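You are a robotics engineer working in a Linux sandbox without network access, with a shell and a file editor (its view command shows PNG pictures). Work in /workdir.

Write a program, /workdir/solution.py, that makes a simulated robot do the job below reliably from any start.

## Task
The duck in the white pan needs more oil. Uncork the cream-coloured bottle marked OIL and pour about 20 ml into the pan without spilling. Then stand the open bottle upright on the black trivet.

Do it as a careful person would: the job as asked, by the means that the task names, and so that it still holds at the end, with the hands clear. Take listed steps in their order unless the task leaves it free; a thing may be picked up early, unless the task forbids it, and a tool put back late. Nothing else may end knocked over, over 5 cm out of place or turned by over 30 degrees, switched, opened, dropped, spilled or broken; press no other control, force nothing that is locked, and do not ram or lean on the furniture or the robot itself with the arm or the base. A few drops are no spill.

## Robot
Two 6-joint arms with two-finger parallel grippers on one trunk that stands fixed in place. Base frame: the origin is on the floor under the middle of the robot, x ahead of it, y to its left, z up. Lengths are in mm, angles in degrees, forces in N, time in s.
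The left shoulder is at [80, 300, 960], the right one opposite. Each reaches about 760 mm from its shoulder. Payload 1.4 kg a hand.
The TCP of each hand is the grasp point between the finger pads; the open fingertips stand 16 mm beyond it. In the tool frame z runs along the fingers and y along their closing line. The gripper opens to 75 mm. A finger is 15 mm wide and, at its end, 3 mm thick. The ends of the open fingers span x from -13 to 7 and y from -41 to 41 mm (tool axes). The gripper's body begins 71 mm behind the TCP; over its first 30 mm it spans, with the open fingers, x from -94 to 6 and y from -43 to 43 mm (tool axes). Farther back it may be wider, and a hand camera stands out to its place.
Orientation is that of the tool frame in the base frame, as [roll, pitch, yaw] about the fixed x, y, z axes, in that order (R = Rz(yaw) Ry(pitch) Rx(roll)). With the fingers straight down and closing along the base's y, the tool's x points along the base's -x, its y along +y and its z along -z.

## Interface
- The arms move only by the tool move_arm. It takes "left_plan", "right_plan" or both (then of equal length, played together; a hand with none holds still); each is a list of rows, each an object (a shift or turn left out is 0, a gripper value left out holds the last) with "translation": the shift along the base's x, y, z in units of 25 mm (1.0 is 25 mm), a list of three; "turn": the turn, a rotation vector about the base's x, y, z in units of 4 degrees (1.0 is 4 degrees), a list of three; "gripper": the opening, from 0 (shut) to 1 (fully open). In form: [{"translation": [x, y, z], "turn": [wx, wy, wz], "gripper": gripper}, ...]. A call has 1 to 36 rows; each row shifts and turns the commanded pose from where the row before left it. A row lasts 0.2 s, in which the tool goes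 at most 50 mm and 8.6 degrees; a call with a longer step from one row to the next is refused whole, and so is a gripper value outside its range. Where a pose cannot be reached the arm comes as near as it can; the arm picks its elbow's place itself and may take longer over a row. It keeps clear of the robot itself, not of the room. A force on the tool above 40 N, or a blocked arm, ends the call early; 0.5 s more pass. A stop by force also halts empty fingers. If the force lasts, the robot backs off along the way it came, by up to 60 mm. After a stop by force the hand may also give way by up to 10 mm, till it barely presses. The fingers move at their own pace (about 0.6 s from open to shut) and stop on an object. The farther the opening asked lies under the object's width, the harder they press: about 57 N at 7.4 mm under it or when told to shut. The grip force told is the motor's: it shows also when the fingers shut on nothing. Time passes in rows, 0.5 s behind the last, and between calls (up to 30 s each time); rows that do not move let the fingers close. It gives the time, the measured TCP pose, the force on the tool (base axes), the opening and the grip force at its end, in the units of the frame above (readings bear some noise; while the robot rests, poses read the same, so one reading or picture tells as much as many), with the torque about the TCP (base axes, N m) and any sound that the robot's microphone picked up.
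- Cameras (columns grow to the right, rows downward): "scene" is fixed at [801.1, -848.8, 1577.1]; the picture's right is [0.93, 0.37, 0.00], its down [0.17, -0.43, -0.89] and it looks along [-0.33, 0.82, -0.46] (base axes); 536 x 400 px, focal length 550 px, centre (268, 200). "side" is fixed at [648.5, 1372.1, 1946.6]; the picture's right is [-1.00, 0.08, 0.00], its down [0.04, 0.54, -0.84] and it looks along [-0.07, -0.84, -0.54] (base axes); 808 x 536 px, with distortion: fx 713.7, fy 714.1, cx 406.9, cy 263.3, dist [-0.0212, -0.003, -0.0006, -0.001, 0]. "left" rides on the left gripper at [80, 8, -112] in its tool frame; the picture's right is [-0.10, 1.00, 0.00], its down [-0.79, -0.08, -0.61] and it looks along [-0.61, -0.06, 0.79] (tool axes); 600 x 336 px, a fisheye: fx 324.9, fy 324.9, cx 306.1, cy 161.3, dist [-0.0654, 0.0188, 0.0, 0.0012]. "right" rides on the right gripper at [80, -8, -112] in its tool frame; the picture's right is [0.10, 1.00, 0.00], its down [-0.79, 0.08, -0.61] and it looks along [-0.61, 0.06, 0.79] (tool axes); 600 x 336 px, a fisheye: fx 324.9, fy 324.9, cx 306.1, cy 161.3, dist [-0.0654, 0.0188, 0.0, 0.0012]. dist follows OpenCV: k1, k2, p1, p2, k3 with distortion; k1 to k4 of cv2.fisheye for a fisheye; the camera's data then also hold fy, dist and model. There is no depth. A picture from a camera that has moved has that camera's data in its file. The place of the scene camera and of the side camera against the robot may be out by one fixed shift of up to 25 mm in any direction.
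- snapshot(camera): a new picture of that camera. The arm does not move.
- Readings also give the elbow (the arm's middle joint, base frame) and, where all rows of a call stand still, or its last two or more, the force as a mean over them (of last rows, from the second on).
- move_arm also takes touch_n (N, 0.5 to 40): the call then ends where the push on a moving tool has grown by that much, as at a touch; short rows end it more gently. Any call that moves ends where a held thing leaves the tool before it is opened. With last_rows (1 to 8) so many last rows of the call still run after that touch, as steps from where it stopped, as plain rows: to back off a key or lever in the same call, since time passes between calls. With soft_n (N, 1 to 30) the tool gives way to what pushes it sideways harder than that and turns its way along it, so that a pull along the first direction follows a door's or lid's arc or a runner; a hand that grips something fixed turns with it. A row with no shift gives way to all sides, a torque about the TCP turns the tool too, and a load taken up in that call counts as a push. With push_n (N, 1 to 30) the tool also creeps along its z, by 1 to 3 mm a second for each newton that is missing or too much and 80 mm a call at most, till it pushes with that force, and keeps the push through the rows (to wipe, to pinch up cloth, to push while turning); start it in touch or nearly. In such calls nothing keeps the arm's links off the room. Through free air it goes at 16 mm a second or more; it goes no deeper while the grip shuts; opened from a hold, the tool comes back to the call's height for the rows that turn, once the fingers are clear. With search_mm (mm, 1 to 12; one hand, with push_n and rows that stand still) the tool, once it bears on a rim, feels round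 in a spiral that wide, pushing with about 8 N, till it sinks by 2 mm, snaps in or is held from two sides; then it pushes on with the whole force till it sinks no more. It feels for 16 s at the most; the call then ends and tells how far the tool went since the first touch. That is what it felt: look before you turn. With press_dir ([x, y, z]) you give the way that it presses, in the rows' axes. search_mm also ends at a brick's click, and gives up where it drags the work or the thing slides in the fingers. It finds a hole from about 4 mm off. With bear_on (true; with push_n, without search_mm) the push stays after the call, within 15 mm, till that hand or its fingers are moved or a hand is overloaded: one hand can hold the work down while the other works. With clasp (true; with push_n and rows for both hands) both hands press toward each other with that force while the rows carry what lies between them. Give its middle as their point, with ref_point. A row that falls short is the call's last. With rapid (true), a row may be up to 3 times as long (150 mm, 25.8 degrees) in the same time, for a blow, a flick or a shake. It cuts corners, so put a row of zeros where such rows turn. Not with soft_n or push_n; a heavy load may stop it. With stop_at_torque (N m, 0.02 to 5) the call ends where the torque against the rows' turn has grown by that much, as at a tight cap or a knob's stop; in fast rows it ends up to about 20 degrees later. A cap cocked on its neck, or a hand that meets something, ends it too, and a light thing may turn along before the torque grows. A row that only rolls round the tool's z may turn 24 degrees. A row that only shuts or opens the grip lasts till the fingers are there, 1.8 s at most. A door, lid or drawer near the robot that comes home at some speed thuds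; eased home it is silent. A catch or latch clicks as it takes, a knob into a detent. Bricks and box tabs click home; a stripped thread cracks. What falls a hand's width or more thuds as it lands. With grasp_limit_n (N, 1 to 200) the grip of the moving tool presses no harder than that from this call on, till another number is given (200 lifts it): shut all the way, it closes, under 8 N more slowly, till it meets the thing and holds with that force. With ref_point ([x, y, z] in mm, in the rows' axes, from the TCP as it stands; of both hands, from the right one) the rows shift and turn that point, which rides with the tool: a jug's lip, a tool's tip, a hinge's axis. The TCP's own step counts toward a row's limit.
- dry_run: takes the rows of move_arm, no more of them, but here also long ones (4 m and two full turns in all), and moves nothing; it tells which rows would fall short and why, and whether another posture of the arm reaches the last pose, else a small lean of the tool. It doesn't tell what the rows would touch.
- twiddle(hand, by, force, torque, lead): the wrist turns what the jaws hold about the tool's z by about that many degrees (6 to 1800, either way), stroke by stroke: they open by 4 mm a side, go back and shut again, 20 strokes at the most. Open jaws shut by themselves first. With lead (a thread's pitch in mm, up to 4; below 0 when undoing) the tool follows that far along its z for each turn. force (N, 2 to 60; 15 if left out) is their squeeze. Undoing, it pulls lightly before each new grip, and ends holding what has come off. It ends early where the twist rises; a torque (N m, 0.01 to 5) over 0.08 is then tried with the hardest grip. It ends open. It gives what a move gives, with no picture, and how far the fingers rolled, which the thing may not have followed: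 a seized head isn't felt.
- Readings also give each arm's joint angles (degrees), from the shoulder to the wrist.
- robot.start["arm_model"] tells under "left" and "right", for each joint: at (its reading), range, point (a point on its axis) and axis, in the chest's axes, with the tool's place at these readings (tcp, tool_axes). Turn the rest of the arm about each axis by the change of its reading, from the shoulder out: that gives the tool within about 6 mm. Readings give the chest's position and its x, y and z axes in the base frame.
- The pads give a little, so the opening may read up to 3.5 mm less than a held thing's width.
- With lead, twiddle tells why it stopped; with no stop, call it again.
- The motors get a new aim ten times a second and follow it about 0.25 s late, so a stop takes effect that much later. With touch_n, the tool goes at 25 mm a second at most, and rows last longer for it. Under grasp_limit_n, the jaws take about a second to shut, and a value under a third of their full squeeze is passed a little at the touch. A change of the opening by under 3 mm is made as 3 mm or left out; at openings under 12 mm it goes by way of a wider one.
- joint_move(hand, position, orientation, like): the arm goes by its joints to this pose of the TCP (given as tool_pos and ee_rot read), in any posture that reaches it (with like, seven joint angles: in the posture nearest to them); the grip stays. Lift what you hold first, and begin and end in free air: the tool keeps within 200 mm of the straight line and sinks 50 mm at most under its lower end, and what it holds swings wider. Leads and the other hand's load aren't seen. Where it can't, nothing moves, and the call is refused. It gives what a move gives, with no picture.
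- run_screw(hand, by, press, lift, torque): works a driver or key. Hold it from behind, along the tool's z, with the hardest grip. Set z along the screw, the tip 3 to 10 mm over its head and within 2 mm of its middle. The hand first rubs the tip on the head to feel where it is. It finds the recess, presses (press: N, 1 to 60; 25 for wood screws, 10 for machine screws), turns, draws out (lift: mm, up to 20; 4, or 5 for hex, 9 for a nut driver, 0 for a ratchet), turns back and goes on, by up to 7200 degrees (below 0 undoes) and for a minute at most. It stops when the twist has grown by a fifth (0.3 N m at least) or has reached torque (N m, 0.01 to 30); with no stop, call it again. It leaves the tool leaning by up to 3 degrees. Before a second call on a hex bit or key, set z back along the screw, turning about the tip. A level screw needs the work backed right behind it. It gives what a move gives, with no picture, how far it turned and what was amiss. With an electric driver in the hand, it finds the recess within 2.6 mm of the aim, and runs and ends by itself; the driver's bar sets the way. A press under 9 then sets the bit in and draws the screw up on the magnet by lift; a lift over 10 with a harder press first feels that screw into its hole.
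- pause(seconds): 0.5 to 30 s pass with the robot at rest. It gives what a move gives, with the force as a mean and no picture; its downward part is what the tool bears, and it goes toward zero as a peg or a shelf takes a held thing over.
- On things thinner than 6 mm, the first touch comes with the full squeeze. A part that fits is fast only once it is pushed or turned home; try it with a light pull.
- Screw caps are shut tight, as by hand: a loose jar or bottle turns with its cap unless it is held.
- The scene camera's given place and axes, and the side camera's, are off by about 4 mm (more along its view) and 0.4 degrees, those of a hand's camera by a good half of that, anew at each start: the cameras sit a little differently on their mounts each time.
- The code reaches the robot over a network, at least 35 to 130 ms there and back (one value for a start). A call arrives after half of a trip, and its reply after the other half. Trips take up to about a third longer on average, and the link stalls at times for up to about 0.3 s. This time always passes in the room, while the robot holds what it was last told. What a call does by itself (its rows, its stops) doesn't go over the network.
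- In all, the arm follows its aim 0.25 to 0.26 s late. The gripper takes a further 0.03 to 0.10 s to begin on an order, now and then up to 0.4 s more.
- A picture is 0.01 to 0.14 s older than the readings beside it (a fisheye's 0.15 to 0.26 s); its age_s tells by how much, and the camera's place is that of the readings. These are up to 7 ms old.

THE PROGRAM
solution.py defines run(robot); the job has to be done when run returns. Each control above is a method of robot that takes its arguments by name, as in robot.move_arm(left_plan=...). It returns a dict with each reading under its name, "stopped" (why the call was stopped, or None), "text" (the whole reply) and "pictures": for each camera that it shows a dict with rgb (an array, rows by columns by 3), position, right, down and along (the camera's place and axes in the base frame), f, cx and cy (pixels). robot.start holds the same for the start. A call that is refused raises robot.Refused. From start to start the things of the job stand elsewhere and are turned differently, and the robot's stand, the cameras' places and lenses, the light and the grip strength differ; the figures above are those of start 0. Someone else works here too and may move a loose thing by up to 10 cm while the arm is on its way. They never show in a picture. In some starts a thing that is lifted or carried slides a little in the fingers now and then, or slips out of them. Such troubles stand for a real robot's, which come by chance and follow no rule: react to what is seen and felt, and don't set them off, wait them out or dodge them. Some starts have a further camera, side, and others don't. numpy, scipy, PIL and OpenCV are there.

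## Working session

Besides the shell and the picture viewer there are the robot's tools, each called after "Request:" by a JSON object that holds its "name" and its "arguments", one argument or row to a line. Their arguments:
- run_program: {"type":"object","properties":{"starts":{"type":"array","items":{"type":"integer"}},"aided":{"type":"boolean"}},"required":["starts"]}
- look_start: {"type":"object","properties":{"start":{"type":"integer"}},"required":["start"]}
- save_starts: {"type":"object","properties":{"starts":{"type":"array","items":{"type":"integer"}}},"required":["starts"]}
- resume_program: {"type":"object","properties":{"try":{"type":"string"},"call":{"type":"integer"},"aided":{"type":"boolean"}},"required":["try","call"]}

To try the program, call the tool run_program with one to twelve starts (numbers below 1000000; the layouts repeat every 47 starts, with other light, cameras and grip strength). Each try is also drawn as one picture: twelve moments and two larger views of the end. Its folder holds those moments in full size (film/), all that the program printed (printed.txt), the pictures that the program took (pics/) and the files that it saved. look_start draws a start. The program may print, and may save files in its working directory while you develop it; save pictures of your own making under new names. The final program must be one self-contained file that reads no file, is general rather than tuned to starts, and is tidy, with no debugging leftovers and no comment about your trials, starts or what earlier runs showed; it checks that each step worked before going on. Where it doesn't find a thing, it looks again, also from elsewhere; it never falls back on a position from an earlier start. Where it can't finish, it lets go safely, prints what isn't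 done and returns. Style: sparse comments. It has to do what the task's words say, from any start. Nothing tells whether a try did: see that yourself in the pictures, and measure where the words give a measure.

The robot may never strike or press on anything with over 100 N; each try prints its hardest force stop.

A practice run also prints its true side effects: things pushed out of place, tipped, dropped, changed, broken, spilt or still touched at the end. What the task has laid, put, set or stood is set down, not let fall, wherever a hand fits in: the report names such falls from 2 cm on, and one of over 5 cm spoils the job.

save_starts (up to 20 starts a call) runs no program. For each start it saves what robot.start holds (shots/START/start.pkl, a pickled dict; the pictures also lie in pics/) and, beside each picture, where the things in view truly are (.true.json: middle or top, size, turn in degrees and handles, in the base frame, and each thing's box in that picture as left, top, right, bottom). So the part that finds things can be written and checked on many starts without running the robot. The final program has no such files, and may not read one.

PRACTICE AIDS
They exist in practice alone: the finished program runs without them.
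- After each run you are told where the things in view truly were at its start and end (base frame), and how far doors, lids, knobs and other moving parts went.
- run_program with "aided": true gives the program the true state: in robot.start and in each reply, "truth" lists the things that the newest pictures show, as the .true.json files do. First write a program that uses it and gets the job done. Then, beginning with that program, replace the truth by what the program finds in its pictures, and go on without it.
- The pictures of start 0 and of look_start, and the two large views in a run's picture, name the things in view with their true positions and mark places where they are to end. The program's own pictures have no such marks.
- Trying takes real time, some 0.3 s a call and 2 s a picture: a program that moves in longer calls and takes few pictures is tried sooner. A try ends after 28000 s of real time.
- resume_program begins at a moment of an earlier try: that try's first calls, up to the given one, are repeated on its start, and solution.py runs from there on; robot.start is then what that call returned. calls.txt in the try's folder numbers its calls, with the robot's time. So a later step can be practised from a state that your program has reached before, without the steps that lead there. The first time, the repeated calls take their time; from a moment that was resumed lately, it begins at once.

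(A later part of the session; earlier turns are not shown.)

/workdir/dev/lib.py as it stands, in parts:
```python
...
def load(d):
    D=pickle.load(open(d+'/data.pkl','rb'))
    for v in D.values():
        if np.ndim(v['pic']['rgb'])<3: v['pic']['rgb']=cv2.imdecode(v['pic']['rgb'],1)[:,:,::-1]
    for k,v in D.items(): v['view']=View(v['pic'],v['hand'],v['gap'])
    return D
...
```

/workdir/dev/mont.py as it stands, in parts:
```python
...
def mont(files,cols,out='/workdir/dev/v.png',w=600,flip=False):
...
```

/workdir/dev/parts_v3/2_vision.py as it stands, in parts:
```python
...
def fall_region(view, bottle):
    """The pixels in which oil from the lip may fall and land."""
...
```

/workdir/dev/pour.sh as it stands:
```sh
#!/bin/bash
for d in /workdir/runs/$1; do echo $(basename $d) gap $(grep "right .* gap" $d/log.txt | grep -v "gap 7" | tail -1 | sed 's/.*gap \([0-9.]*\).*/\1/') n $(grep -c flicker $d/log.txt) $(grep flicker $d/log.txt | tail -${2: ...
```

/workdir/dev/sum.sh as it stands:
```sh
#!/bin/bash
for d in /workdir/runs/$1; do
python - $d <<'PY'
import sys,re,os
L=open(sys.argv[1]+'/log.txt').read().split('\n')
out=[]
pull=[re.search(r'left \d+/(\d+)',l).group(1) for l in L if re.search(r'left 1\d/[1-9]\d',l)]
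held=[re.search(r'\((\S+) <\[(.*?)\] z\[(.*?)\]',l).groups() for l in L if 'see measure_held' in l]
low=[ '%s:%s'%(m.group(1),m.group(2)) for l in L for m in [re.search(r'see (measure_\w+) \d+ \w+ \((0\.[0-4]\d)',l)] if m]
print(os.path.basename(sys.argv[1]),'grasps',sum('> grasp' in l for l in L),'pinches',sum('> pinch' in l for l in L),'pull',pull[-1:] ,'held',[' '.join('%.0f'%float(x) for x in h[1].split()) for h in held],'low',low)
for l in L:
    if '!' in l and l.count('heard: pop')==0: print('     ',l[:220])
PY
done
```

Request:
{"name": "run_program", "arguments": {
  "starts": [10,15,19,20],
  "aided": true
}}

```text
start 10: the program ran to its end; ended at 268 s after 422 calls; force stops 0; side effects: none; picture: runs/041_start10/film.png
truly, at the start (base frame, mm): oil bottle middle [514.0, -119.0, 976.0], turned 45.0 degrees; shallow casserole pan middle [770.0, -60.0, 934.0], turned -90.0 degrees; trivet top [430.0, 80.0, 918.0], turned -90.0 degrees; trivet middle [430.0, 80.0, 909.0], turned -90.0 degrees; hob power key middle [624.0, 60.0, 905.0], slid to -0.0 (shut 0.0, open 2.0); cork stopper middle [514.0, -119.0, 1055.0], turned 45.0 degrees; top drawer unit drawer middle [640.0, 400.0, 777.0], slid to 0.0 (shut 0.0, open 635.0); slotted turner middle [758.0, 267.0, 916.0], turned -2.0 degrees; steel mixing bowl middle [715.0, 450.0, 950.0], turned -90.0 degrees; minus key middle [624.0, 15.0, 905.0], slid to -0.0 (shut 0.0, open 2.0)
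truly, at the end (base frame, mm): oil bottle middle [438.0, 60.0, 994.0], turned 46.0 degrees; shallow casserole pan middle [770.0, -60.0, 934.0], turned -90.0 degrees; trivet top [430.0, 80.0, 918.0], turned -90.0 degrees; trivet middle [430.0, 80.0, 909.0], turned -90.0 degrees; cork stopper middle [447.0, 277.0, 913.0], turned 179.0 degrees; plus key middle [624.0, -25.0, 905.0], slid to -0.0 (shut 0.0, open 2.0); minus key middle [624.0, 15.0, 905.0], slid to -0.0 (shut 0.0, open 2.0); hob power key middle [624.0, 60.0, 905.0], slid to -0.0 (shut 0.0, open 2.0); left zone key middle [624.0, -90.0, 905.0], slid to -0.0 (shut 0.0, open 2.0); middle zone key middle [624.0, -145.0, 905.0], slid to -0.0 (shut 0.0, open 2.0); duck piece middle [668.0, 4.0, 924.0], turned -90.0 degrees; duck piece middle [665.0, -86.0, 921.0], turned -90.0 degrees; duck piece middle [685.0, -57.0, 919.0], turned -90.0 degrees; duck piece middle [691.0, 6.0, 920.0], turned -90.0 degrees; right zone key middle [624.0, -200.0, 905.0], slid to -0.0 (shut 0.0, open 2.0); duck piece middle [698.0, 43.0, 924.0], turned -91.0 degrees
truly, parts that move: hob power key slides from 0 (shut) to 2 (open) mm: -0 at the start, -0 to -0 on the way, -0 at the end; top drawer unit drawer slides from 0 (shut) to 635 (open) mm: 0 at the start, 0 to 0 on the way, 0 at the end; minus key slides from 0 (shut) to 2 (open) mm: -0 at the start, -0 to -0 on the way, -0 at the end; right zone key slides from 0 (shut) to 2 (open) mm: -0 at the start, -0 to -0 on the way, -0 at the end; middle zone key slides from 0 (shut) to 2 (open) mm: -0 at the start, -0 to -0 on the way, -0 at the end; left zone key slides from 0 (shut) to 2 (open) mm: -0 at the start, -0 to -0 on the way, -0 at the end; plus key slides from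 0 (shut) to 2 (open) mm: -0 at the start, -0 to -0 on the way, -0 at the end

start 15: the program ran to its end; ended at 250 s after 333 calls; force stops 0; side effects: none; picture: runs/041_start15/film.png
truly, at the start (base frame, mm): oil bottle middle [439.0, -269.0, 976.0], turned 136.0 degrees; shallow casserole pan middle [820.0, -210.0, 934.0], turned -90.0 degrees; trivet top [453.0, -52.0, 918.0], turned -6.0 degrees; cork stopper middle [439.0, -269.0, 1055.0], turned 136.0 degrees; trivet middle [453.0, -52.0, 909.0], turned -6.0 degrees; right zone key middle [674.0, -350.0, 905.0], slid to -0.0 (shut 0.0, open 2.0); middle zone key middle [674.0, -295.0, 905.0], slid to -0.0 (shut 0.0, open 2.0); top drawer unit drawer middle [690.0, 250.0, 777.0], slid to 0.0 (shut 0.0, open 635.0); left zone key middle [674.0, -240.0, 905.0], slid to -0.0 (shut 0.0, open 2.0); top pan drawer unit pan drawer middle [689.0, -450.0, 776.0], slid to 0.0 (shut 0.0, open 635.0); plus key middle [674.0, -175.0, 905.0], slid to -0.0 (shut 0.0, open 2.0); duck piece middle [715.0, -236.0, 921.0], turned -90.0 degrees; duck piece middle [730.0, -290.0, 921.0], turned -90.0 degrees; minus key middle [674.0, -135.0, 905.0], slid to -0.0 (shut 0.0, open 2.0)
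truly, at the end (base frame, mm): oil bottle middle [450.0, -72.0, 994.0], turned -147.0 degrees; shallow casserole pan middle [820.0, -210.0, 934.0], turned -90.0 degrees; trivet top [453.0, -52.0, 918.0], turned -5.0 degrees; trivet middle [453.0, -52.0, 909.0], turned -5.0 degrees; cork stopper middle [467.0, 176.0, 913.0], turned -15.0 degrees; minus key middle [674.0, -135.0, 905.0], slid to -0.0 (shut 0.0, open 2.0); hob power key middle [674.0, -90.0, 905.0], slid to -0.0 (shut 0.0, open 2.0); plus key middle [674.0, -175.0, 905.0], slid to -0.0 (shut 0.0, open 2.0); left zone key middle [674.0, -240.0, 905.0], slid to -0.0 (shut 0.0, open 2.0); duck piece middle [718.0, -146.0, 924.0], turned -90.0 degrees; middle zone key middle [674.0, -295.0, 905.0], slid to -0.0 (shut 0.0, open 2.0); duck piece middle [715.0, -236.0, 921.0], turned -90.0 degrees; duck piece middle [741.0, -144.0, 920.0], turned -90.0 degrees; duck piece middle [735.0, -207.0, 919.0], turned -90.0 degrees; duck piece middle [748.0, -107.0, 924.0], turned -91.0 degrees; right zone key middle [674.0, -350.0, 905.0], slid to -0.0 (shut 0.0, open 2.0)
truly, parts that move: right zone key slides from 0 (shut) to 2 (open) mm: -0 at the start, -0 to -0 on the way, -0 at the end; middle zone key slides from 0 (shut) to 2 (open) mm: -0 at the start, -0 to -0 on the way, -0 at the end; top drawer unit drawer slides from 0 (shut) to 635 (open) mm: 0 at the start, 0 to 0 on the way, 0 at the end; left zone key slides from 0 (shut) to 2 (open) mm: -0 at the start, -0 to -0 on the way, -0 at the end; top pan drawer unit pan drawer slides from 0 (shut) to 635 (open) mm: 0 at the start, 0 to 0 on the way, 0 at the end; plus key slides from 0 (shut) to 2 (open) mm: -0 at the start, -0 to -0 on the way, -0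 at the end; minus key slides from 0 (shut) to 2 (open) mm: -0 at the start, -0 to -0 on the way, -0 at the end; hob power key slides from 0 (shut) to 2 (open) mm: -0 at the start, -0 to -0 on the way, -0 at the end

start 19: the program ran to its end; ended at 269 s after 396 calls; force stops 0; side effects: spilled 8 ml or g; something was spilt; picture: runs/041_start19/film.png
truly, at the start (base frame, mm): oil bottle middle [534.0, -78.0, 976.0], turned 120.0 degrees; shallow casserole pan middle [770.0, -10.0, 934.0], turned -90.0 degrees; trivet top [422.0, 168.0, 918.0], turned 48.0 degrees; trivet middle [422.0, 168.0, 909.0], turned 48.0 degrees; hob power key middle [624.0, 110.0, 905.0], slid to -0.0 (shut 0.0, open 2.0); minus key middle [624.0, 65.0, 905.0], slid to -0.0 (shut 0.0, open 2.0); slotted turner middle [758.0, 317.0, 916.0], turned -2.0 degrees; cork stopper middle [534.0, -78.0, 1055.0], turned 120.0 degrees; top drawer unit drawer middle [640.0, 450.0, 777.0], slid to 0.0 (shut 0.0, open 635.0)
truly, at the end (base frame, mm): oil bottle middle [430.0, 179.0, 994.0], turned 142.0 degrees; shallow casserole pan middle [770.0, -10.0, 934.0], turned -90.0 degrees; trivet top [422.0, 168.0, 918.0], turned 48.0 degrees; trivet middle [422.0, 168.0, 909.0], turned 48.0 degrees; cork stopper middle [453.0, 386.0, 913.0], turned -79.0 degrees; hob power key middle [624.0, 110.0, 905.0], slid to -0.0 (shut 0.0, open 2.0); minus key middle [624.0, 65.0, 905.0], slid to -0.0 (shut 0.0, open 2.0); plus key middle [624.0, 25.0, 905.0], slid to -0.0 (shut 0.0, open 2.0); left zone key middle [624.0, -40.0, 905.0], slid to -0.0 (shut 0.0, open 2.0); duck piece middle [700.0, 69.0, 919.0], turned -169.0 degrees; duck piece middle [696.0, 12.0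, 919.0], turned 76.0 degrees; duck piece middle [674.0, -39.0, 921.0], turned -37.0 degrees; middle zone key middle [624.0, -95.0, 905.0], slid to -0.0 (shut 0.0, open 2.0); duck piece middle [718.0, 40.0, 924.0], turned -21.0 degrees; duck piece middle [701.0, -26.0, 922.0], turned 91.0 degrees; duck piece middle [735.0, 69.0, 923.0], turned -83.0 degrees
truly, parts that move: hob power key slides from 0 (shut) to 2 (open) mm: -0 at the start, -0 to -0 on the way, -0 at the end; minus key slides from 0 (shut) to 2 (open) mm: -0 at the start, -0 to -0 on the way, -0 at the end; top drawer unit drawer slides from 0 (shut) to 635 (open) mm: 0 at the start, 0 to 0 on the way, 0 at the end; middle zone key slides from 0 (shut) to 2 (open) mm: -0 at the start, -0 to -0 on the way, -0 at the end; left zone key slides from 0 (shut) to 2 (open) mm: -0 at the start, -0 to -0 on the way, -0 at the end; right zone key slides from 0 (shut) to 2 (open) mm: -0 at the start, -0 to -0 on the way, -0 at the end; plus key slides from 0 (shut) to 2 (open) mm: -0 at the start, -0 to -0 on the way, -0 at the end; top pan drawer unit pan drawer slides from 0 (shut) to 635 (open) mm: 0 at the start, 0 to 0 on the way, 0 at the end

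start 20: the program ran to its end; ended at 271 s after 379 calls; force stops 0; side effects: none; picture: runs/041_start20/film.png
truly, at the start (base frame, mm): oil bottle middle [399.0, -190.0, 976.0], turned -111.0 degrees; shallow casserole pan middle [770.0, -160.0, 934.0], turned -90.0 degrees; trivet top [448.0, 140.0, 918.0], turned -170.0 degrees; trivet middle [448.0, 140.0, 909.0], turned -170.0 degrees; cork stopper middle [399.0, -190.0, 1055.0], turned -111.0 degrees; top drawer unit drawer middle [640.0, 300.0, 777.0], slid to 0.0 (shut 0.0, open 635.0); steel mixing bowl middle [715.0, 350.0, 950.0], turned -90.0 degrees; right zone key middle [624.0, -300.0, 905.0], slid to -0.0 (shut 0.0, open 2.0)
truly, at the end (base frame, mm): oil bottle middle [427.0, 149.0, 994.0], turned -37.0 degrees; shallow casserole pan middle [770.0, -160.0, 934.0], turned -90.0 degrees; trivet top [448.0, 140.0, 918.0], turned -170.0 degrees; trivet middle [448.0, 140.0, 909.0], turned -170.0 degrees; duck piece middle [552.0, 157.0, 907.0], turned 164.0 degrees; cork stopper middle [453.0, 343.0, 913.0], turned 93.0 degrees; hob power key middle [624.0, -40.0, 905.0], slid to -0.0 (shut 0.0, open 2.0); minus key middle [624.0, -85.0, 905.0], slid to -0.0 (shut 0.0, open 2.0); plus key middle [624.0, -125.0, 905.0], slid to -0.0 (shut 0.0, open 2.0); duck piece middle [671.0, -100.0, 924.0], turned -101.0 degrees; duck piece middle [698.0, -57.0, 924.0], turned -91.0 degrees; slotted turner middle [758.0, 167.0, 916.0], turned -2.0 degrees; duck piece middle [693.0, -93.0, 921.0], turned -90.0 degrees; duck piece middle [706.0, -84.0, 920.0], turned -90.0 degrees; duck piece middle [729.0, -48.0, 925.0], turned -90.0 degrees; left zone key middle [624.0,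 -190.0, 905.0], slid to -0.0 (shut 0.0, open 2.0)
truly, parts that move: top drawer unit drawer slides from 0 (shut) to 635 (open) mm: 0 at the start, 0 to 0 on the way, 0 at the end; right zone key slides from 0 (shut) to 2 (open) mm: -0 at the start, -0 to -0 on the way, -0 at the end; middle zone key slides from 0 (shut) to 2 (open) mm: -0 at the start, -0 to -0 on the way, -0 at the end; left zone key slides from 0 (shut) to 2 (open) mm: -0 at the start, -0 to -0 on the way, -0 at the end; plus key slides from 0 (shut) to 2 (open) mm: -0 at the start, -0 to -0 on the way, -0 at the end; minus key slides from 0 (shut) to 2 (open) mm: -0 at the start, -0 to -0 on the way, -0 at the end; hob power key slides from 0 (shut) to 2 (open) mm: -0 at the start, -0 to -0 on the way, -0 at the end
```

```bash
cd /workdir && dev/sum.sh '041*'; dev/pour.sh '041*' 6; sed -n '/> tip_over_pan/,/< pour/p' runs/041_start19/log.txt | grep -v "right 2/0" | cut -c1-200; grep -l "duck" shots/20/pics/*.true.json; python - <<'EOF'
import json,glob
for f in glob.glob('/workdir/shots/20/pics/*.true.json'):
    T=json.load(open(f)); T=T if isinstance(T,list) else T.get('things',T)
    print(f,[t['centre'] for t in T if 'duck' in t['name'] and 'centre' in t and t['centre'][0]<620])
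EOF
```

```text
041_start10 grasps 1 pinches 1 pull ['14'] held ['79 2 26', '88 -1 31', '87 0 31', '91 -2 35', '91 -0 36', '79 -1 27', '83 -0 26', '82 -2 24', '84 -0 25', '89 -0 28'] low ['measure_close:0.49', 'measure_held:0.42', 'measure_held:0.47', 'measure_close:0.47', 'measure_close:0.47', 'measure_held:0.38', 'measure_held:0.42', 'measure_held:0.48', 'measure_held:0.42', 'measure_held:0.47', 'measure_open:0.46', 'measure_open:0.45', 'measure_open:0.49']
       146.6    ! stopped in row 2 (right hand): the arm was blocked; the commanded pose is now the measured one ['stopped in row 2 (right hand): the arm was blocked; the commanded pose is now the measured one']
041_start15 grasps 1 pinches 1 pull ['12'] held ['82 0 25', '91 1 33', '91 0 33', '92 0 34', '91 0 38', '81 -1 24', '91 -0 23', '92 -0 24', '89 -0 34', '88 1 39'] low ['measure_held:0.49', 'measure_held:0.38', 'measure_close:0.46', 'measure_held:0.38', 'measure_open:0.36', 'measure_open:0.43', 'measure_open:0.48']
041_start19 grasps 2 pinches 1 pull ['30'] held ['80 -1 27', '80 -1 21', '72 -1 23', '71 -0 27', '72 -2 29', '71 -1 28', '80 0 34'] low ['measure_close:0.49', 'measure_held:0.42', 'measure_corked:0.49', 'measure_close:0.43', 'measure_close:0.49', 'measure_held:0.37', 'measure_held:0.36', 'measure_held:0.37', 'measure_held:0.49', 'measure_held:0.35', 'measure_open:0.48']
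        23.0    ! stopped in row 6 (right hand): the held thing left the tool; the commanded pose is now the measured one ['stopped in row 6 (right hand): the held thing left the tool; the commanded pose is now the measured on
       245.4    ! None ['heard: thud']
       248.9    ! None ['right hand out of reach, approached as far as the arm can: row 14 (row 14: the arm is stretched; short by 2.0 mm and 7.0 degrees)', 'heard: thud, thud']
       252.9    ! None ['heard: thud']
       259.2    ! None ['heard: thud']
       262.4    ! None ['heard: thud']
       264.1    ! None ['heard: thud']
       268.3    ! None ['heard: thud']
041_start20 grasps 3 pinches 1 pull ['20'] held ['82 0 22', '82 -0 22', '81 -1 24', '96 0 31', '82 0 24', '86 -0 24', '93 -1 26', '93 -0 24', '99 1 28'] low ['measure_held:0.45', 'measure_held:0.43', 'measure_close:0.47', 'measure_held:0.44', 'measure_close:0.49', 'measure_held:0.45', 'measure_open:0.42', 'measure_open:0.47']
        22.6    ! stopped in row 6 (right hand): the held thing left the tool; the commanded pose is now the measured one ['stopped in row 6 (right hand): the held thing left the tool; the commanded pose is now the measured on
        53.2    ! stopped in row 6 (right hand): the held thing left the tool; the commanded pose is now the measured one ['stopped in row 6 (right hand): the held thing left the tool; the commanded pose is now the measured on
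       251.7    ! None ['heard: thud']
       260.3    ! None ['heard: thud']
       270.6    ! None ['heard: thud']
041_start10 gap 42.6 n 47 235@92.9[14,6,6,9]89 240@93.1[8,7,8,12]90 245@93.9[16,8,3,2]90 250@94.0[4,11,11,6]90 255@94.8[9,15,15,6]91 260@96.2[22,23,15,7]92
041_start15 gap 42.7 n 33 165@84.8[6,3,2,2]85 170@85.1[2,4,3,2]85 175@85.7[3,3,1,2]86 180@85.9[1,2,2,3]86 185@86.5[53,28,3,16]87 190@89.4[12,10,11,14]89
041_start19 gap 48.6 n 45 224@93.6[0,1,0,1]92 229@94.1[18,12,7,7]92 234@97.4[4,4,4,8]95 239@97.6[5,1,2,7]95 244@98.5[54,44,60,42]96 249@99.4[48,78,90,44]97
041_start20 gap 48.5 n 34 182@89.1[1,1,2,1]87 187@89.6[7,2,2,1]88 192@90.3[1,1,2,1]88 197@90.4[5,6,6,1]88 202@91.0[12,57,38,15]89 207@93.5[14,30,12,19]91
 130.4 > tip_over_pan 11
 130.4 > find_pan
 130.4   see find_pan 23 scene (0.829 [779. -21. 963.]) true [770.0, -10.0, 934.0] -90.0 0
 130.4   see find_pan 24 side (0.868 [761.5 -33.2 963. ]) true [770.0, -10.0, 934.0] -90.0 0
 130.4 < find_pan None
 134.3      right 11/1 [ 706.  -154.1 1090.2] head 12 pitch 14.4 gap 48.6 F [-11.1, -3.3, -6.8] q [13. 40. 57.  8. 91. -3.] 
 134.3 > held_well 11
 134.3 > check_hold
 134.3   see measure_held 25 right (0.372 <[71.  -0.5 26.6] z[-55.8   0.3] h-90>) true [715.0, -153.0, 1081.0] 102.0 4
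 134.3 < check_hold None
 134.3 < held_well True
 134.3 > find_pan
 134.3   see find_pan 26 scene (0.334 [776.4 -25.9 963. ]) true [770.0, -10.0, 934.0] -90.0 0
 134.3   see find_pan 27 side (0.540 [760.1 -30.7 963. ]) true [770.0, -10.0, 934.0] -90.0 0
 134.3 < find_pan None
 136.5      right 4/1 [ 715.6 -152.1 1082. ] head 12 pitch 14.6 gap 48.6 F [-8.1, -1.8, -5.5] q [13. 43. 53.  8. 90.  0.] 
 137.5      right 2/1 [ 719.7 -151.1 1087.6] head 12 pitch 13.8 gap 48.6 F [-0.2, 0.0, -1.6] q [13. 44. 51.  9. 90.  0.] 
 142.3      right 21/1 [ 742.9 -145.4 1034.9] head 18 pitch 18.3 gap 48.6 F [3.7, -0.1, -1.3] q [ 16.  50.  56.   3.  87. -74.] 
 143.9      right 5/1 [ 742.3 -142.6 1030.1] head 13 pitch 14.8 gap 48.6 F [4.7, 1.0, -2.8] q [ 17.  50.  61.  -6.  94. -76.] 
 145.5      right 4/1 [ 739.6 -142.6 1041.1] head 13 pitch 14.0 gap 48.6 F [12.3, 3.5, -2.6] q [ 18.  48.  61.  -6.  94. -75.] 
 145.5 > held_well 11
 145.5 > check_hold
 145.5   see measure_held 28 right (0.516 <[71.6 -1.9 28.7] z[-55.3   0.3] h-90>) true [749.0, -141.0, 1028.0] 150.0 72
 145.5 < check_hold None
 145.5 < held_well True
 145.5 > dose
 145.5   flicker 29 t  tilt 73.9 [0, 1, 0, 1] true [749.0, -141.0, 1028.0] 72 read [ 748.  -139.3 1040.8]
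 147.9   flicker 34 t  tilt 74.1 [0, 0, 1, 0] true [749.0, -141.0, 1028.0] 73 read [ 747.8 -139.7 1040.8]
 150.1   flicker 39 t  tilt 74.4 [1, 0, 1, 0] true [749.0, -141.0, 1029.0] 73 read [ 747.9 -139.6 1041.3]
 152.1   flicker 44 t  tilt 75.1 [0, 0, 2, 1] true [749.0, -141.0, 1029.0] 74 read [ 748.2 -139.8 1041.9]
 154.2   flicker 49 t  tilt 75.2 [1, 0, 0, 1] true [749.0, -141.0, 1029.0] 74 read [ 748.1 -139.6 1042. ]
 156.2   flicker 54 t  tilt 76.0 [1, 0, 0, 0] true [749.0, -140.0, 1030.0] 74 read [ 748.5 -139.  1042.9]
 158.1   flicker 59 t  tilt 76.0 [0, 0, 0, 2] true [749.0, -140.0, 1030.0] 74 read [ 748.1 -138.4 1042.8]
 160.4   flicker 64 t  tilt 76.8 [0, 0, 0, 0] true [749.0, -140.0, 1031.0] 75 read [ 748.1 -138.4 1044. ]
 162.4   flicker 69 t  tilt 77.2 [1, 0, 0, 0] true [749.0, -140.0, 1032.0] 76 read [ 748.2 -138.4 1044.3]
 164.5   flicker 74 t  tilt 77.6 [1, 1, 0, 0] true [749.0, -140.0, 1032.0] 76 read [ 748.1 -138.8 1044.5]
 166.5   flicker 79 t  tilt 77.9 [0, 0, 1, 1] true [749.0, -140.0, 1032.0] 76 read [ 748.1 -138.6 1044.8]
 168.4   flicker 84 t  tilt 78.4 [0, 1, 0, 0] true [748.0, -139.0, 1031.0] 77 read [ 747.6 -138.3 1044.2]
 170.4   flicker 89 t  tilt 79.1 [0, 1, 1, 1] true [748.0, -139.0, 1030.0] 77 read [ 747.4 -138.2 1042.4]
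 172.4   flicker 94 t  tilt 79.0 [0, 0, 1, 0] true [748.0, -139.0, 1030.0] 77 read [ 747.3 -138.2 1042.9]
 174.4   flicker 99 t  tilt 79.9 [1, 0, 0, 0] true [748.0, -139.0, 1032.0] 78 read [ 747.6 -138.6 1044.5]
 176.5   flicker 104 t  tilt 80.4 [1, 3, 1, 0] true [748.0, -139.0, 1032.0] 79 read [ 747.7 -138.5 1044.5]
 178.5   flicker 109 t  tilt 80.8 [0, 0, 1, 1] true [748.0, -139.0, 1032.0] 79 read [ 747.6 -138.1 1044.7]
 180.5   flicker 114 t  tilt 81.1 [0, 0, 0, 4] true [747.0, -138.0, 1030.0] 80 read [ 747.  -138.2 1042.5]
 182.4   flicker 119 t  tilt 82.0 [0, 0, 0, 0] true [748.0, -138.0, 1031.0] 80 read [ 747.2 -137.7 1043.1]
 184.4   flicker 124 t  tilt 82.1 [0, 0, 0, 0] true [748.0, -138.0, 1031.0] 80 read [ 747.3 -138.3 1043.2]
 186.5   flicker 129 t  tilt 82.8 [0, 0, 0, 1] true [748.0, -138.0, 1031.0] 81 read [ 747.3 -138.2 1043.4]
 188.4   flicker 134 t  tilt 83.1 [0, 0, 0, 0] true [747.0, -138.0, 1029.0] 81 read [ 746.8 -137.4 1041.6]
 190.5   flicker 139 t  tilt 83.7 [0, 1, 0, 0] true [747.0, -138.0, 1030.0] 82 read [ 746.9 -137.8 1042.3]
 192.5   flicker 144 t  tilt 83.8 [0, 0, 0, 0] true [747.0, -138.0, 1030.0] 82 read [ 747.  -138.2 1042.5]
 194.6   flicker 149 t  tilt 84.6 [0, 0, 0, 0] true [748.0, -137.0, 1031.0] 83 read [ 747.1 -137.8 1043.2]
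 196.7   flicker 154 t  tilt 85.0 [5, 0, 0, 0] true [748.0, -137.0, 1031.0] 83 read [ 747.2 -138.3 1043.6]
 198.7   flicker 159 t  tilt 85.5 [0, 1, 0, 0] true [748.0, -137.0, 1032.0] 84 read [ 747.2 -137.4 1044.5]
 200.8   flicker 164 t  tilt 85.8 [0, 0, 0, 0] true [748.0, -137.0, 1032.0] 84 read [ 747.4 -137.6 1044.6]
 202.8   flicker 169 t  tilt 86.2 [0, 0, 0, 0] true [748.0, -137.0, 1033.0] 84 read [ 747.3 -137.2 1045.5]
 204.8   flicker 174 t  tilt 86.6 [1, 0, 1, 1] true [748.0, -137.0, 1033.0] 85 read [ 747.3 -137.4 1045.7]
 206.8   flicker 179 t  tilt 87.3 [3, 6, 7, 8] true [748.0, -136.0, 1033.0] 85 read [ 747.7 -137.1 1046. ]
 208.8   flicker 184 t  tilt 87.7 [8, 8, 2, 1] true [748.0, -136.0, 1034.0] 86 read [ 747.6 -137.  1046.3]
 211.0   flicker 189 t  tilt 88.1 [19, 3, 13, 11] true [748.0, -136.0, 1033.0] 86 read [ 747.5 -137.1 1044.6]
 213.1      right 2/3 [ 739.6 -140.8 1045.6] head 15 pitch 13.8 gap 48.6 F [6.6, 3.0, -1.5] q [ 17.  48.  65.  -9.  93. -93.] 
 214.1   flicker 194 t  tilt 90.5 [16, 6, 1, 3] true [748.0, -136.0, 1032.0] 89 read [ 747.7 -136.9 1044.9]
 216.2   flicker 199 t  tilt 91.2 [18, 2, 4, 12] true [748.0, -135.0, 1031.0] 89 read [ 747.5 -135.4 1044. ]
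 218.2   flicker 204 t  tilt 91.6 [4, 2, 6, 5] true [748.0, -135.0, 1032.0] 90 read [ 747.9 -136.1 1044.4]
 220.2   flicker 209 t  tilt 92.1 [1, 1, 2, 6] true [748.0, -135.0, 1032.0] 90 read [ 748.  -136.2 1044.7]
 222.3   flicker 214 t  tilt 92.6 [1, 2, 22, 13] true [748.0, -135.0, 1033.0] 91 read [ 747.8 -136.5 1045.3]
 224.3   flicker 219 t  tilt 93.1 [16, 0, 1, 2] true [749.0, -135.0, 1033.0] 91 read [ 747.9 -136.5 1045.7]
 226.3   flicker 224 t  tilt 93.6 [0, 1, 0, 1] true [749.0, -136.0, 1034.0] 92 read [ 748.  -136.5 1046.3]
 228.3   flicker 229 t  tilt 94.1 [18, 12, 7, 7] true [748.0, -136.0, 1034.0] 92 read [ 747.8 -136.1 1046.4]
 230.6      right 2/3 [ 740.1 -139.7 1047.2] head 16 pitch 13.3 gap 48.6 F [7.1, 1.8, -3.1] q [  17.   47.   67.  -11.   92. -101.] 
 231.6   flicker 234 t  tilt 97.4 [4, 4, 4, 8] true [749.0, -135.0, 1034.0] 95 read [ 748.1 -135.6 1046.5]
 233.6   flicker 239 t  tilt 97.6 [5, 1, 2, 7] true [749.0, -135.0, 1035.0] 95 read [ 748.6 -135.4 1047.2]
 235.7   flicker 244 t  tilt 98.5 [54, 44, 60, 42] true [749.0, -135.0, 1035.0] 96 read [ 748.2 -135.6 1047.7]
 237.8      right 2/1 [ 740.2 -140.1 1050.1] head 16 pitch 12.9 gap 48.6 F [6.6, 0.9, -1.5] q [  17.   47.   67.  -11.   91. -103.] 
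 237.8   flicker 249 t  tilt 99.4 [48, 78, 90, 44] true [749.0, -135.0, 1037.0] 97 read [ 748.1 -135.8 1049.2]
 245.4    ! None ['heard: thud']
 245.4 < dose None
 248.9    ! None ['right hand out of reach, approached as far as the arm can: row 14 (row 14: the arm is stretched; short by 2.0 mm and 7.0 degrees)', 'heard: thud, thud']
 248.9      right 16/1 [ 716.5 -148.5 1141.7] head 7 pitch 13.5 gap 48.6 F [-1.2, 0.7, -1.9] q [ 17.  54.  22.  29. 100. -20.] 
 248.9 < tip_over_pan None
 248.9 < pour None
/workdir/shots/20/pics/000_side.true.json []
/workdir/shots/20/pics/000_scene.true.json []
/workdir/shots/20/pics/000_right.true.json []
/workdir/shots/20/pics/000_left.true.json []
```

View /workdir/runs/041_start19/film.png

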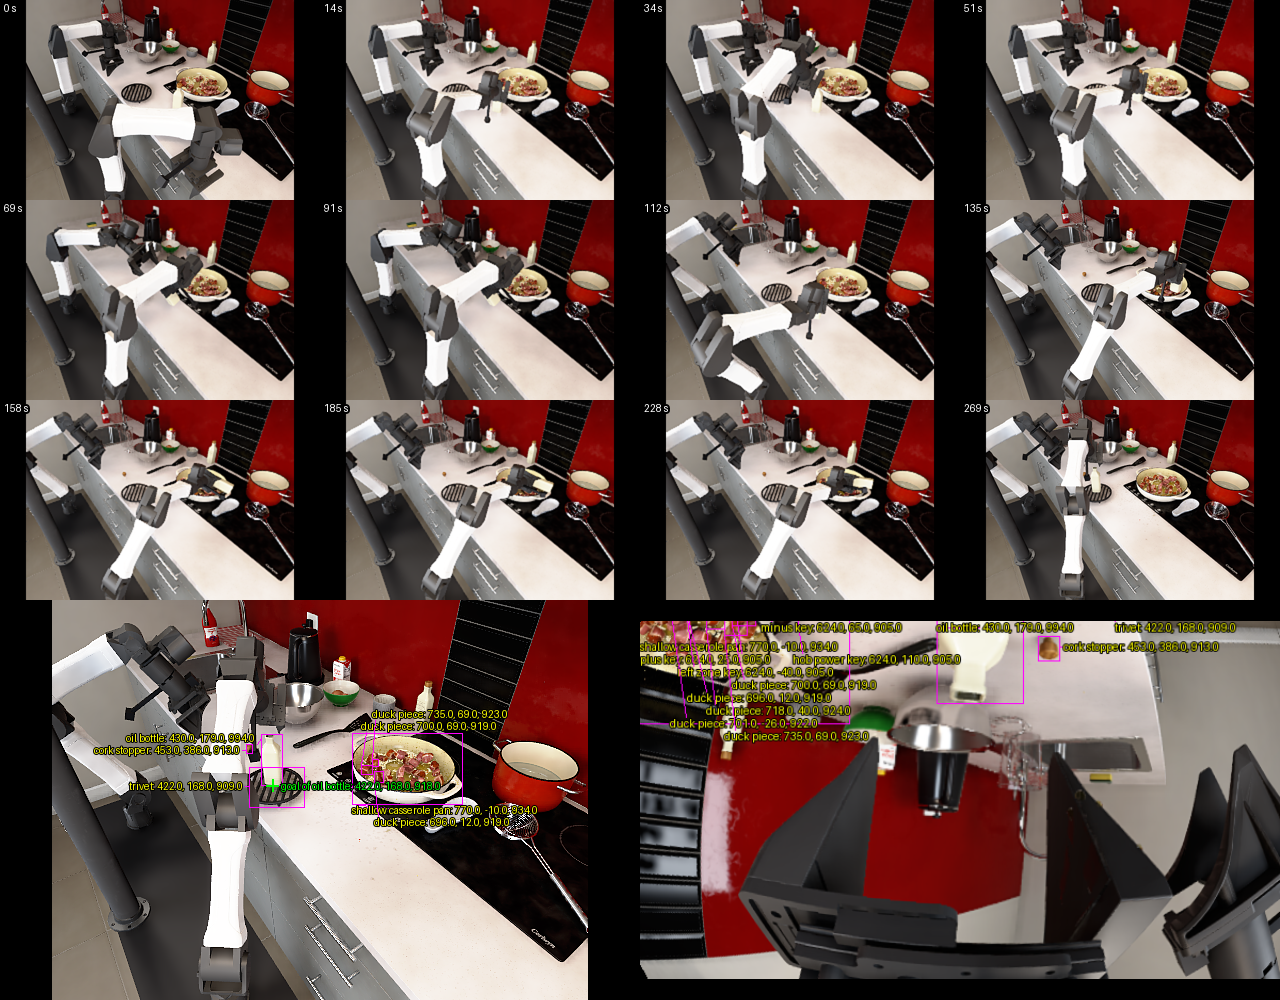

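```bash
cd /workdir && cat dev/fl.py; sed -n '/> tip_over_pan/,$p' runs/041_start20/log.txt | grep -v "right 2/0" | grep -v "flicker .* \[[012], [012], [012], [012]\]" | cut -c1-200 | head -70; grep -c thud runs/03[3-6]*/log.txt runs/041*/log.txt
```

```text
from lib import *
ims=[]; cache={}
for arg in sys.argv[1:]:
    r,s,n=arg.split(':'); n=int(n); d='/workdir/runs/%s_start%s'%(r,s)
    if d not in cache: cache[d]=load(d)
    D=cache[d]
    a,b=D[n]['view'],D[n+1]['view']; reg=fall_region(a,D[n]['bottle']); c=change(a.rgb,b.rgb)
    e=(cv2.dilate(reg.astype(np.uint8),np.ones((3,3)))>0)&~reg
    for im in (a.rgb[:,:,::-1].copy(),b.rgb[:,:,::-1].copy(),np.dstack([np.clip(c*16,0,255)]*3)):
        im[e]=(0,255,0); im=im[::-1,::-1][50:170,70:340].astype(np.uint8).copy(); ims.append(im)
    cv2.putText(ims[-1],arg,(3,12),0,.4,(0,255,255))
    print(arg,np.unravel_index((c*reg).argmax(),c.shape),(c*reg).max())
mont(ims,3,w=540)
 171.4 > tip_over_pan 11
 171.4 > find_pan
 171.4   see find_pan 36 scene (0.936 [ 767.2 -147.1  963. ]) true [770.0, -160.0, 934.0] -90.0 0
 171.4   see find_pan 37 side (0.969 [ 769.7 -143.6  963. ]) true [770.0, -160.0, 934.0] -90.0 0
 171.4 < find_pan None
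 174.6      right 12/1 [ 716.  -242.  1087.3] head 5 pitch 13.8 gap 48.5 F [-12.7, -0.6, -6.7] q [ 5. 38. 61.  5. 90. -2.] 
 174.6 > held_well 11
 174.6 > check_hold
 174.6   see measure_held 38 right (0.512 <[85.9 -0.  23.6] z[-56.4   0.1] h-90>) true [715.0, -242.0, 1084.0] -81.0 1
 174.6 < check_hold None
 174.6 < held_well True
 174.6 > find_pan
 174.6   see find_pan 39 scene (0.835 [ 766.8 -146.6  963. ]) true [770.0, -160.0, 934.0] -90.0 0
 174.6   see find_pan 40 side (0.911 [ 770.  -144.4  963. ]) true [770.0, -160.0, 934.0] -90.0 0
 174.6 < find_pan None
 175.9      right 2/1 [ 717.6 -241.5 1084.9] head 5 pitch 14.0 gap 48.5 F [-2.8, -0.1, -1.9] q [ 5. 39. 60.  5. 90. -2.] 
 180.7      right 21/1 [ 717.8 -242.4 1033. ] head 9 pitch 17.1 gap 48.3 F [0.8, -0.8, 0.4] q [  8.  39.  77.  -8.  89. -75.] 
 182.3      right 5/1 [ 718.8 -238.8 1027.6] head 6 pitch 13.9 gap 48.3 F [-0.8, -0.7, 0.3] q [ 10.  40.  80. -16.  94. -77.] 
 182.3 > held_well 11
 182.3 > check_hold
 182.3   see measure_held 41 right (0.656 <[92.6 -0.9 25.8] z[-56.3   0.1] h-90>) true [726.0, -260.0, 1028.0] -43.0 74
 182.3 < check_hold None
 182.3 < held_well True
 182.3 > dose
 184.3   flicker 47 t  tilt 76.4 [5, 2, 1, 1] true [726.0, -260.0, 1027.0] 74 read [ 731.8 -255.4 1021.1]
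 187.7   flicker 57 t  tilt 77.4 [2, 4, 2, 2] true [726.0, -260.0, 1027.0] 75 read [ 731.7 -255.2 1021.1]
 191.3   flicker 67 t  tilt 78.5 [2, 1, 2, 3] true [727.0, -260.0, 1027.0] 76 read [ 731.9 -255.5 1021. ]
 198.3   flicker 87 t  tilt 80.3 [1, 1, 4, 2] true [727.0, -260.0, 1028.0] 78 read [ 732.3 -255.7 1021.6]
 201.7   flicker 97 t  tilt 81.1 [2, 4, 4, 2] true [727.0, -260.0, 1028.0] 79 read [ 732.5 -255.7 1022. ]
 214.1   flicker 132 t  tilt 84.5 [1, 2, 1, 3] true [727.0, -260.0, 1028.0] 82 read [ 732.6 -255.6 1022.5]
 217.6   flicker 142 t  tilt 85.6 [6, 1, 1, 1] true [727.0, -258.0, 1027.0] 83 read [ 732.7 -254.9 1021.7]
 221.2   flicker 152 t  tilt 86.4 [7, 1, 1, 1] true [727.0, -257.0, 1028.0] 84 read [ 733.1 -254.  1021.9]
 233.4   flicker 187 t  tilt 89.6 [7, 2, 2, 1] true [728.0, -256.0, 1028.0] 88 read [ 733.7 -253.3 1022.8]
 236.9   flicker 197 t  tilt 90.4 [5, 6, 6, 1] true [728.0, -256.0, 1029.0] 88 read [ 733.9 -253.1 1023.1]
 238.6   flicker 202 t  tilt 91.0 [12, 57, 38, 15] true [728.0, -256.0, 1028.0] 89 read [ 733.8 -253.2 1021.9]
 240.6      right 2/3 [ 719.8 -236.8 1023.8] head 7 pitch 14.0 gap 48.3 F [1.2, 0.9, -0.4] q [ 10.  40.  83. -19.  93. -96.] 
 241.5   flicker 207 t  tilt 93.5 [14, 30, 12, 19] true [728.0, -256.0, 1029.0] 91 read [ 734.1 -252.8 1023.5]
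 248.1 < dose None
 251.7    ! None ['heard: thud']
 251.7      right 15/1 [ 719.4 -237.  1107.4] head 1 pitch 16.8 gap 48.3 F [-8.9, -1.3, -6.3] q [ 8. 44. 44. 19. 96. -6.] 
 251.7 < tip_over_pan None
 251.7 < pour None
 251.7 > stand_on_trivet
 251.7 > check_hold
 251.7   see measure_held 212 right (0.664 <[92.6 -0.2 24.3] z[-56.5  -0. ] h-90>) true [719.0, -239.0, 1096.0] -84.0 7
 251.7 < check_hold None
 251.7 > find_trivet
 251.7   see find_trivet 213 left (0.928 [437.4 142.9 889.3]) 
 251.7 < find_trivet None
 251.7 > land
 255.7      right 14/1 [ 433.2  136.9 1098.2] head 49 pitch 13.5 gap 48.5 F [-4.4, -5.1, -4.7] q [50. 18. 90. -4. 90. -2.] 
 255.7 > check_hold
 255.7   see measure_held 214 right (0.536 <[98.7  0.7 27.7] z[-56.4   0.1] h-90>) true [426.0, 146.0, 1072.0] -37.0 2
 255.7 < check_hold None
 257.8      right 6/1 [ 433.2  139.9 1044.3] head 50 pitch 11.9 gap 48.5 F [-0.7, 0.3, 0.0] q [ 50.  20. 101. -18.  90.  -1.] 
 259.0      right 3/1 [ 430.9  140.3 1035.9] head 50 pitch 12.4 gap 48.5 F [1.5, 0.1, -0.2] q [ 50.  20. 102. -19.  90.  -2.] 
 259.0 > miss <[436.2 143.5 933.6] z[0.3 2.9] h-40>
 259.0   see find_trivet 215 left (0.802 [435.9 141.6 890.7]) true [448.0, 140.0, 909.0] -170.0 0
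 259.0   see measure_open 215 left (0.428 <[408.8 150.6 919.9] z[0.6 1.2] h-36>) true [425.0, 147.0, 1011.0] -37.0 1
 259.0 < miss ([27.1 -9.  -0. ] <[408.8 150.6 919.9] z[0.6 1.2] h-36>)
 259.0 > lower_bottle
 259.0 > lower right 130
 260.3    ! None ['heard: thud']
 260.3      right 1/1 [ 431.2  140.2 1029.4] head 50 pitch 12.6 gap 48.5 F [-2.3, -4.5, -0.5] q [ 50.  20. 102. -20.  90.  -2.] 
 261.1      right 1/1 [ 430.6  140.  1023. ] head 50 pitch 12.5 gap 48.5 F [0.6, 0.1, 1.4] q [ 50.  21. 103. -22.  90.  -2.] 
 261.8      right 1/1 [ 431.2  141.  1019.7] head 50 pitch 12.1 gap 48.5 F [0.3, -0.1, 0.3] q [ 50.  21. 104. -23.  90.  -2.] 
 262.8      right 1/1 [ 432.4  141.8 1019.1] head 50 pitch 11.2 gap 48.5 F [1.0, 1.0, 1.4] q [ 50.  22. 104. -25.  90.  -2.] 
 263.5      right 1/1 [ 432.1  142.1 1018.7] head 50 pitch 11.1 gap 48.5 F [-0.6, -0.7, 2.1] q [ 50.  22. 105. -25.  90.  -2.] 
 263.5 < lower None
 263.5 < lower_bottle None
runs/033_start1/log.txt:0
runs/033_start13/log.txt:0
runs/033_start14/log.txt:0
runs/033_start15/log.txt:0
runs/033_start3/log.txt:0
runs/033_start8/log.txt:0
runs/034_start15/log.txt:2
runs/034_start7/log.txt:0
runs/035_start15/log.txt:0
runs/035_start16/log.txt:0
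runs/035_start17/log.txt:0
runs/035_start18/log.txt:0
runs/036_start10/log.txt:0
runs/036_start15/log.txt:0
runs/036_start18/log.txt:0
runs/036_start21/log.txt:0
runs/041_start10/log.txt:0
runs/041_start15/log.txt:0
runs/041_start19/log.txt:7
runs/041_start20/log.txt:3
```

```bash
cd /workdir/dev && cat lib.py | head -40; cat > t18.py <<'EOF'
from lib import *
ims=[]; cache={}
for arg in sys.argv[1:]:
    r,s,n=arg.split(':'); n=int(n); d='/workdir/runs/%s_start%s'%(r,s)
    if d not in cache: cache[d]=load(d)
    v=cache[d][n]['view']; im=v.rgb[:,:,::-1].copy()
    if 'bottle' in cache[d][n]:
        reg=fall_region(v,cache[d][n]['bottle']); e=(cv2.dilate(reg.astype(np.uint8),np.ones((3,3)))>0)&~reg; im[e]=(0,255,0)
    im=im[::-1,::-1].astype(np.uint8).copy(); cv2.putText(im,arg,(3,12),0,.4,(0,255,255)); ims.append(im)
mont(ims,2,w=800)
EOF
python t18.py 041:19:189 041:19:195 041:19:235 041:19:250 041:20:203 041:20:209; ls ../runs/041_start20/film
```

```text
import sys,pickle,glob,time,json,os
sys.path.insert(0,'/workdir/dev')
exec(open('/workdir/parts/1_geo.py').read()); exec(open('/workdir/parts/2_vision.py').read())
from mont import mont
np.set_printoptions(precision=1,suppress=True,linewidth=200)
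def thing(T,name):
    L=[t for t in T or [] if t['name']==name and 'centre' in t]
    return L[0] if L else None
def draw(view,shapes,pose,label='',size=300,col=(0,255,0),flip=True,tall=2):
    px=outline(shapes,pose,view)[1] if pose else []
    if len(px)==0: px=view.middle[None]
    c=(px.min(0)+px.max(0))/2; h=max(np.ptp(px,axis=0).max()*0.6,20); k=size*tall/(2*h)
    M=np.array([[k,0,size/2-k*c[0]],[0,k,size*tall/2-k*c[1]]])
    im=cv2.warpAffine(view.rgb[:,:,::-1].astype(np.uint8),M,(size,int(tall*size)),flags=cv2.INTER_CUBIC)
    for p in px@M[:,:2].T+M[:,2]: cv2.circle(im,tuple(int(round(x)) for x in p),1,col,-1)
    if flip and view.hand is not None: im=im[::-1,::-1].copy()
    for i,l in enumerate(label.split('\n')): cv2.putText(im,l,(3,16+18*i),0,0.5,(255,0,255),2)
    return im
def load(d):
    D=pickle.load(open(d+'/data.pkl','rb'))
    for v in D.values():
        if np.ndim(v['pic']['rgb'])<3: v['pic']['rgb']=cv2.imdecode(v['pic']['rgb'],1)[:,:,::-1]
    for k,v in D.items(): v['view']=View(v['pic'],v['hand'],v['gap'])
    return D
def calls(pattern,name):
    for d in sorted(glob.glob('/workdir/runs/'+pattern)):
        if not os.path.exists(d+'/data.pkl'): continue
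        for k,v in load(d).items():
            for c in v.get('calls',[]):
                if c[0]==name: yield os.path.basename(d).replace('start','s')+':%s'%k,v,c[1],c[2]
00_0s.png
01_20s.png
02_31s.png
03_55s.png
04_70s.png
05_93s.png
06_110s.png
07_144s.png
08_171s.png
09_195s.png
10_228s.png
11_271s.png
```

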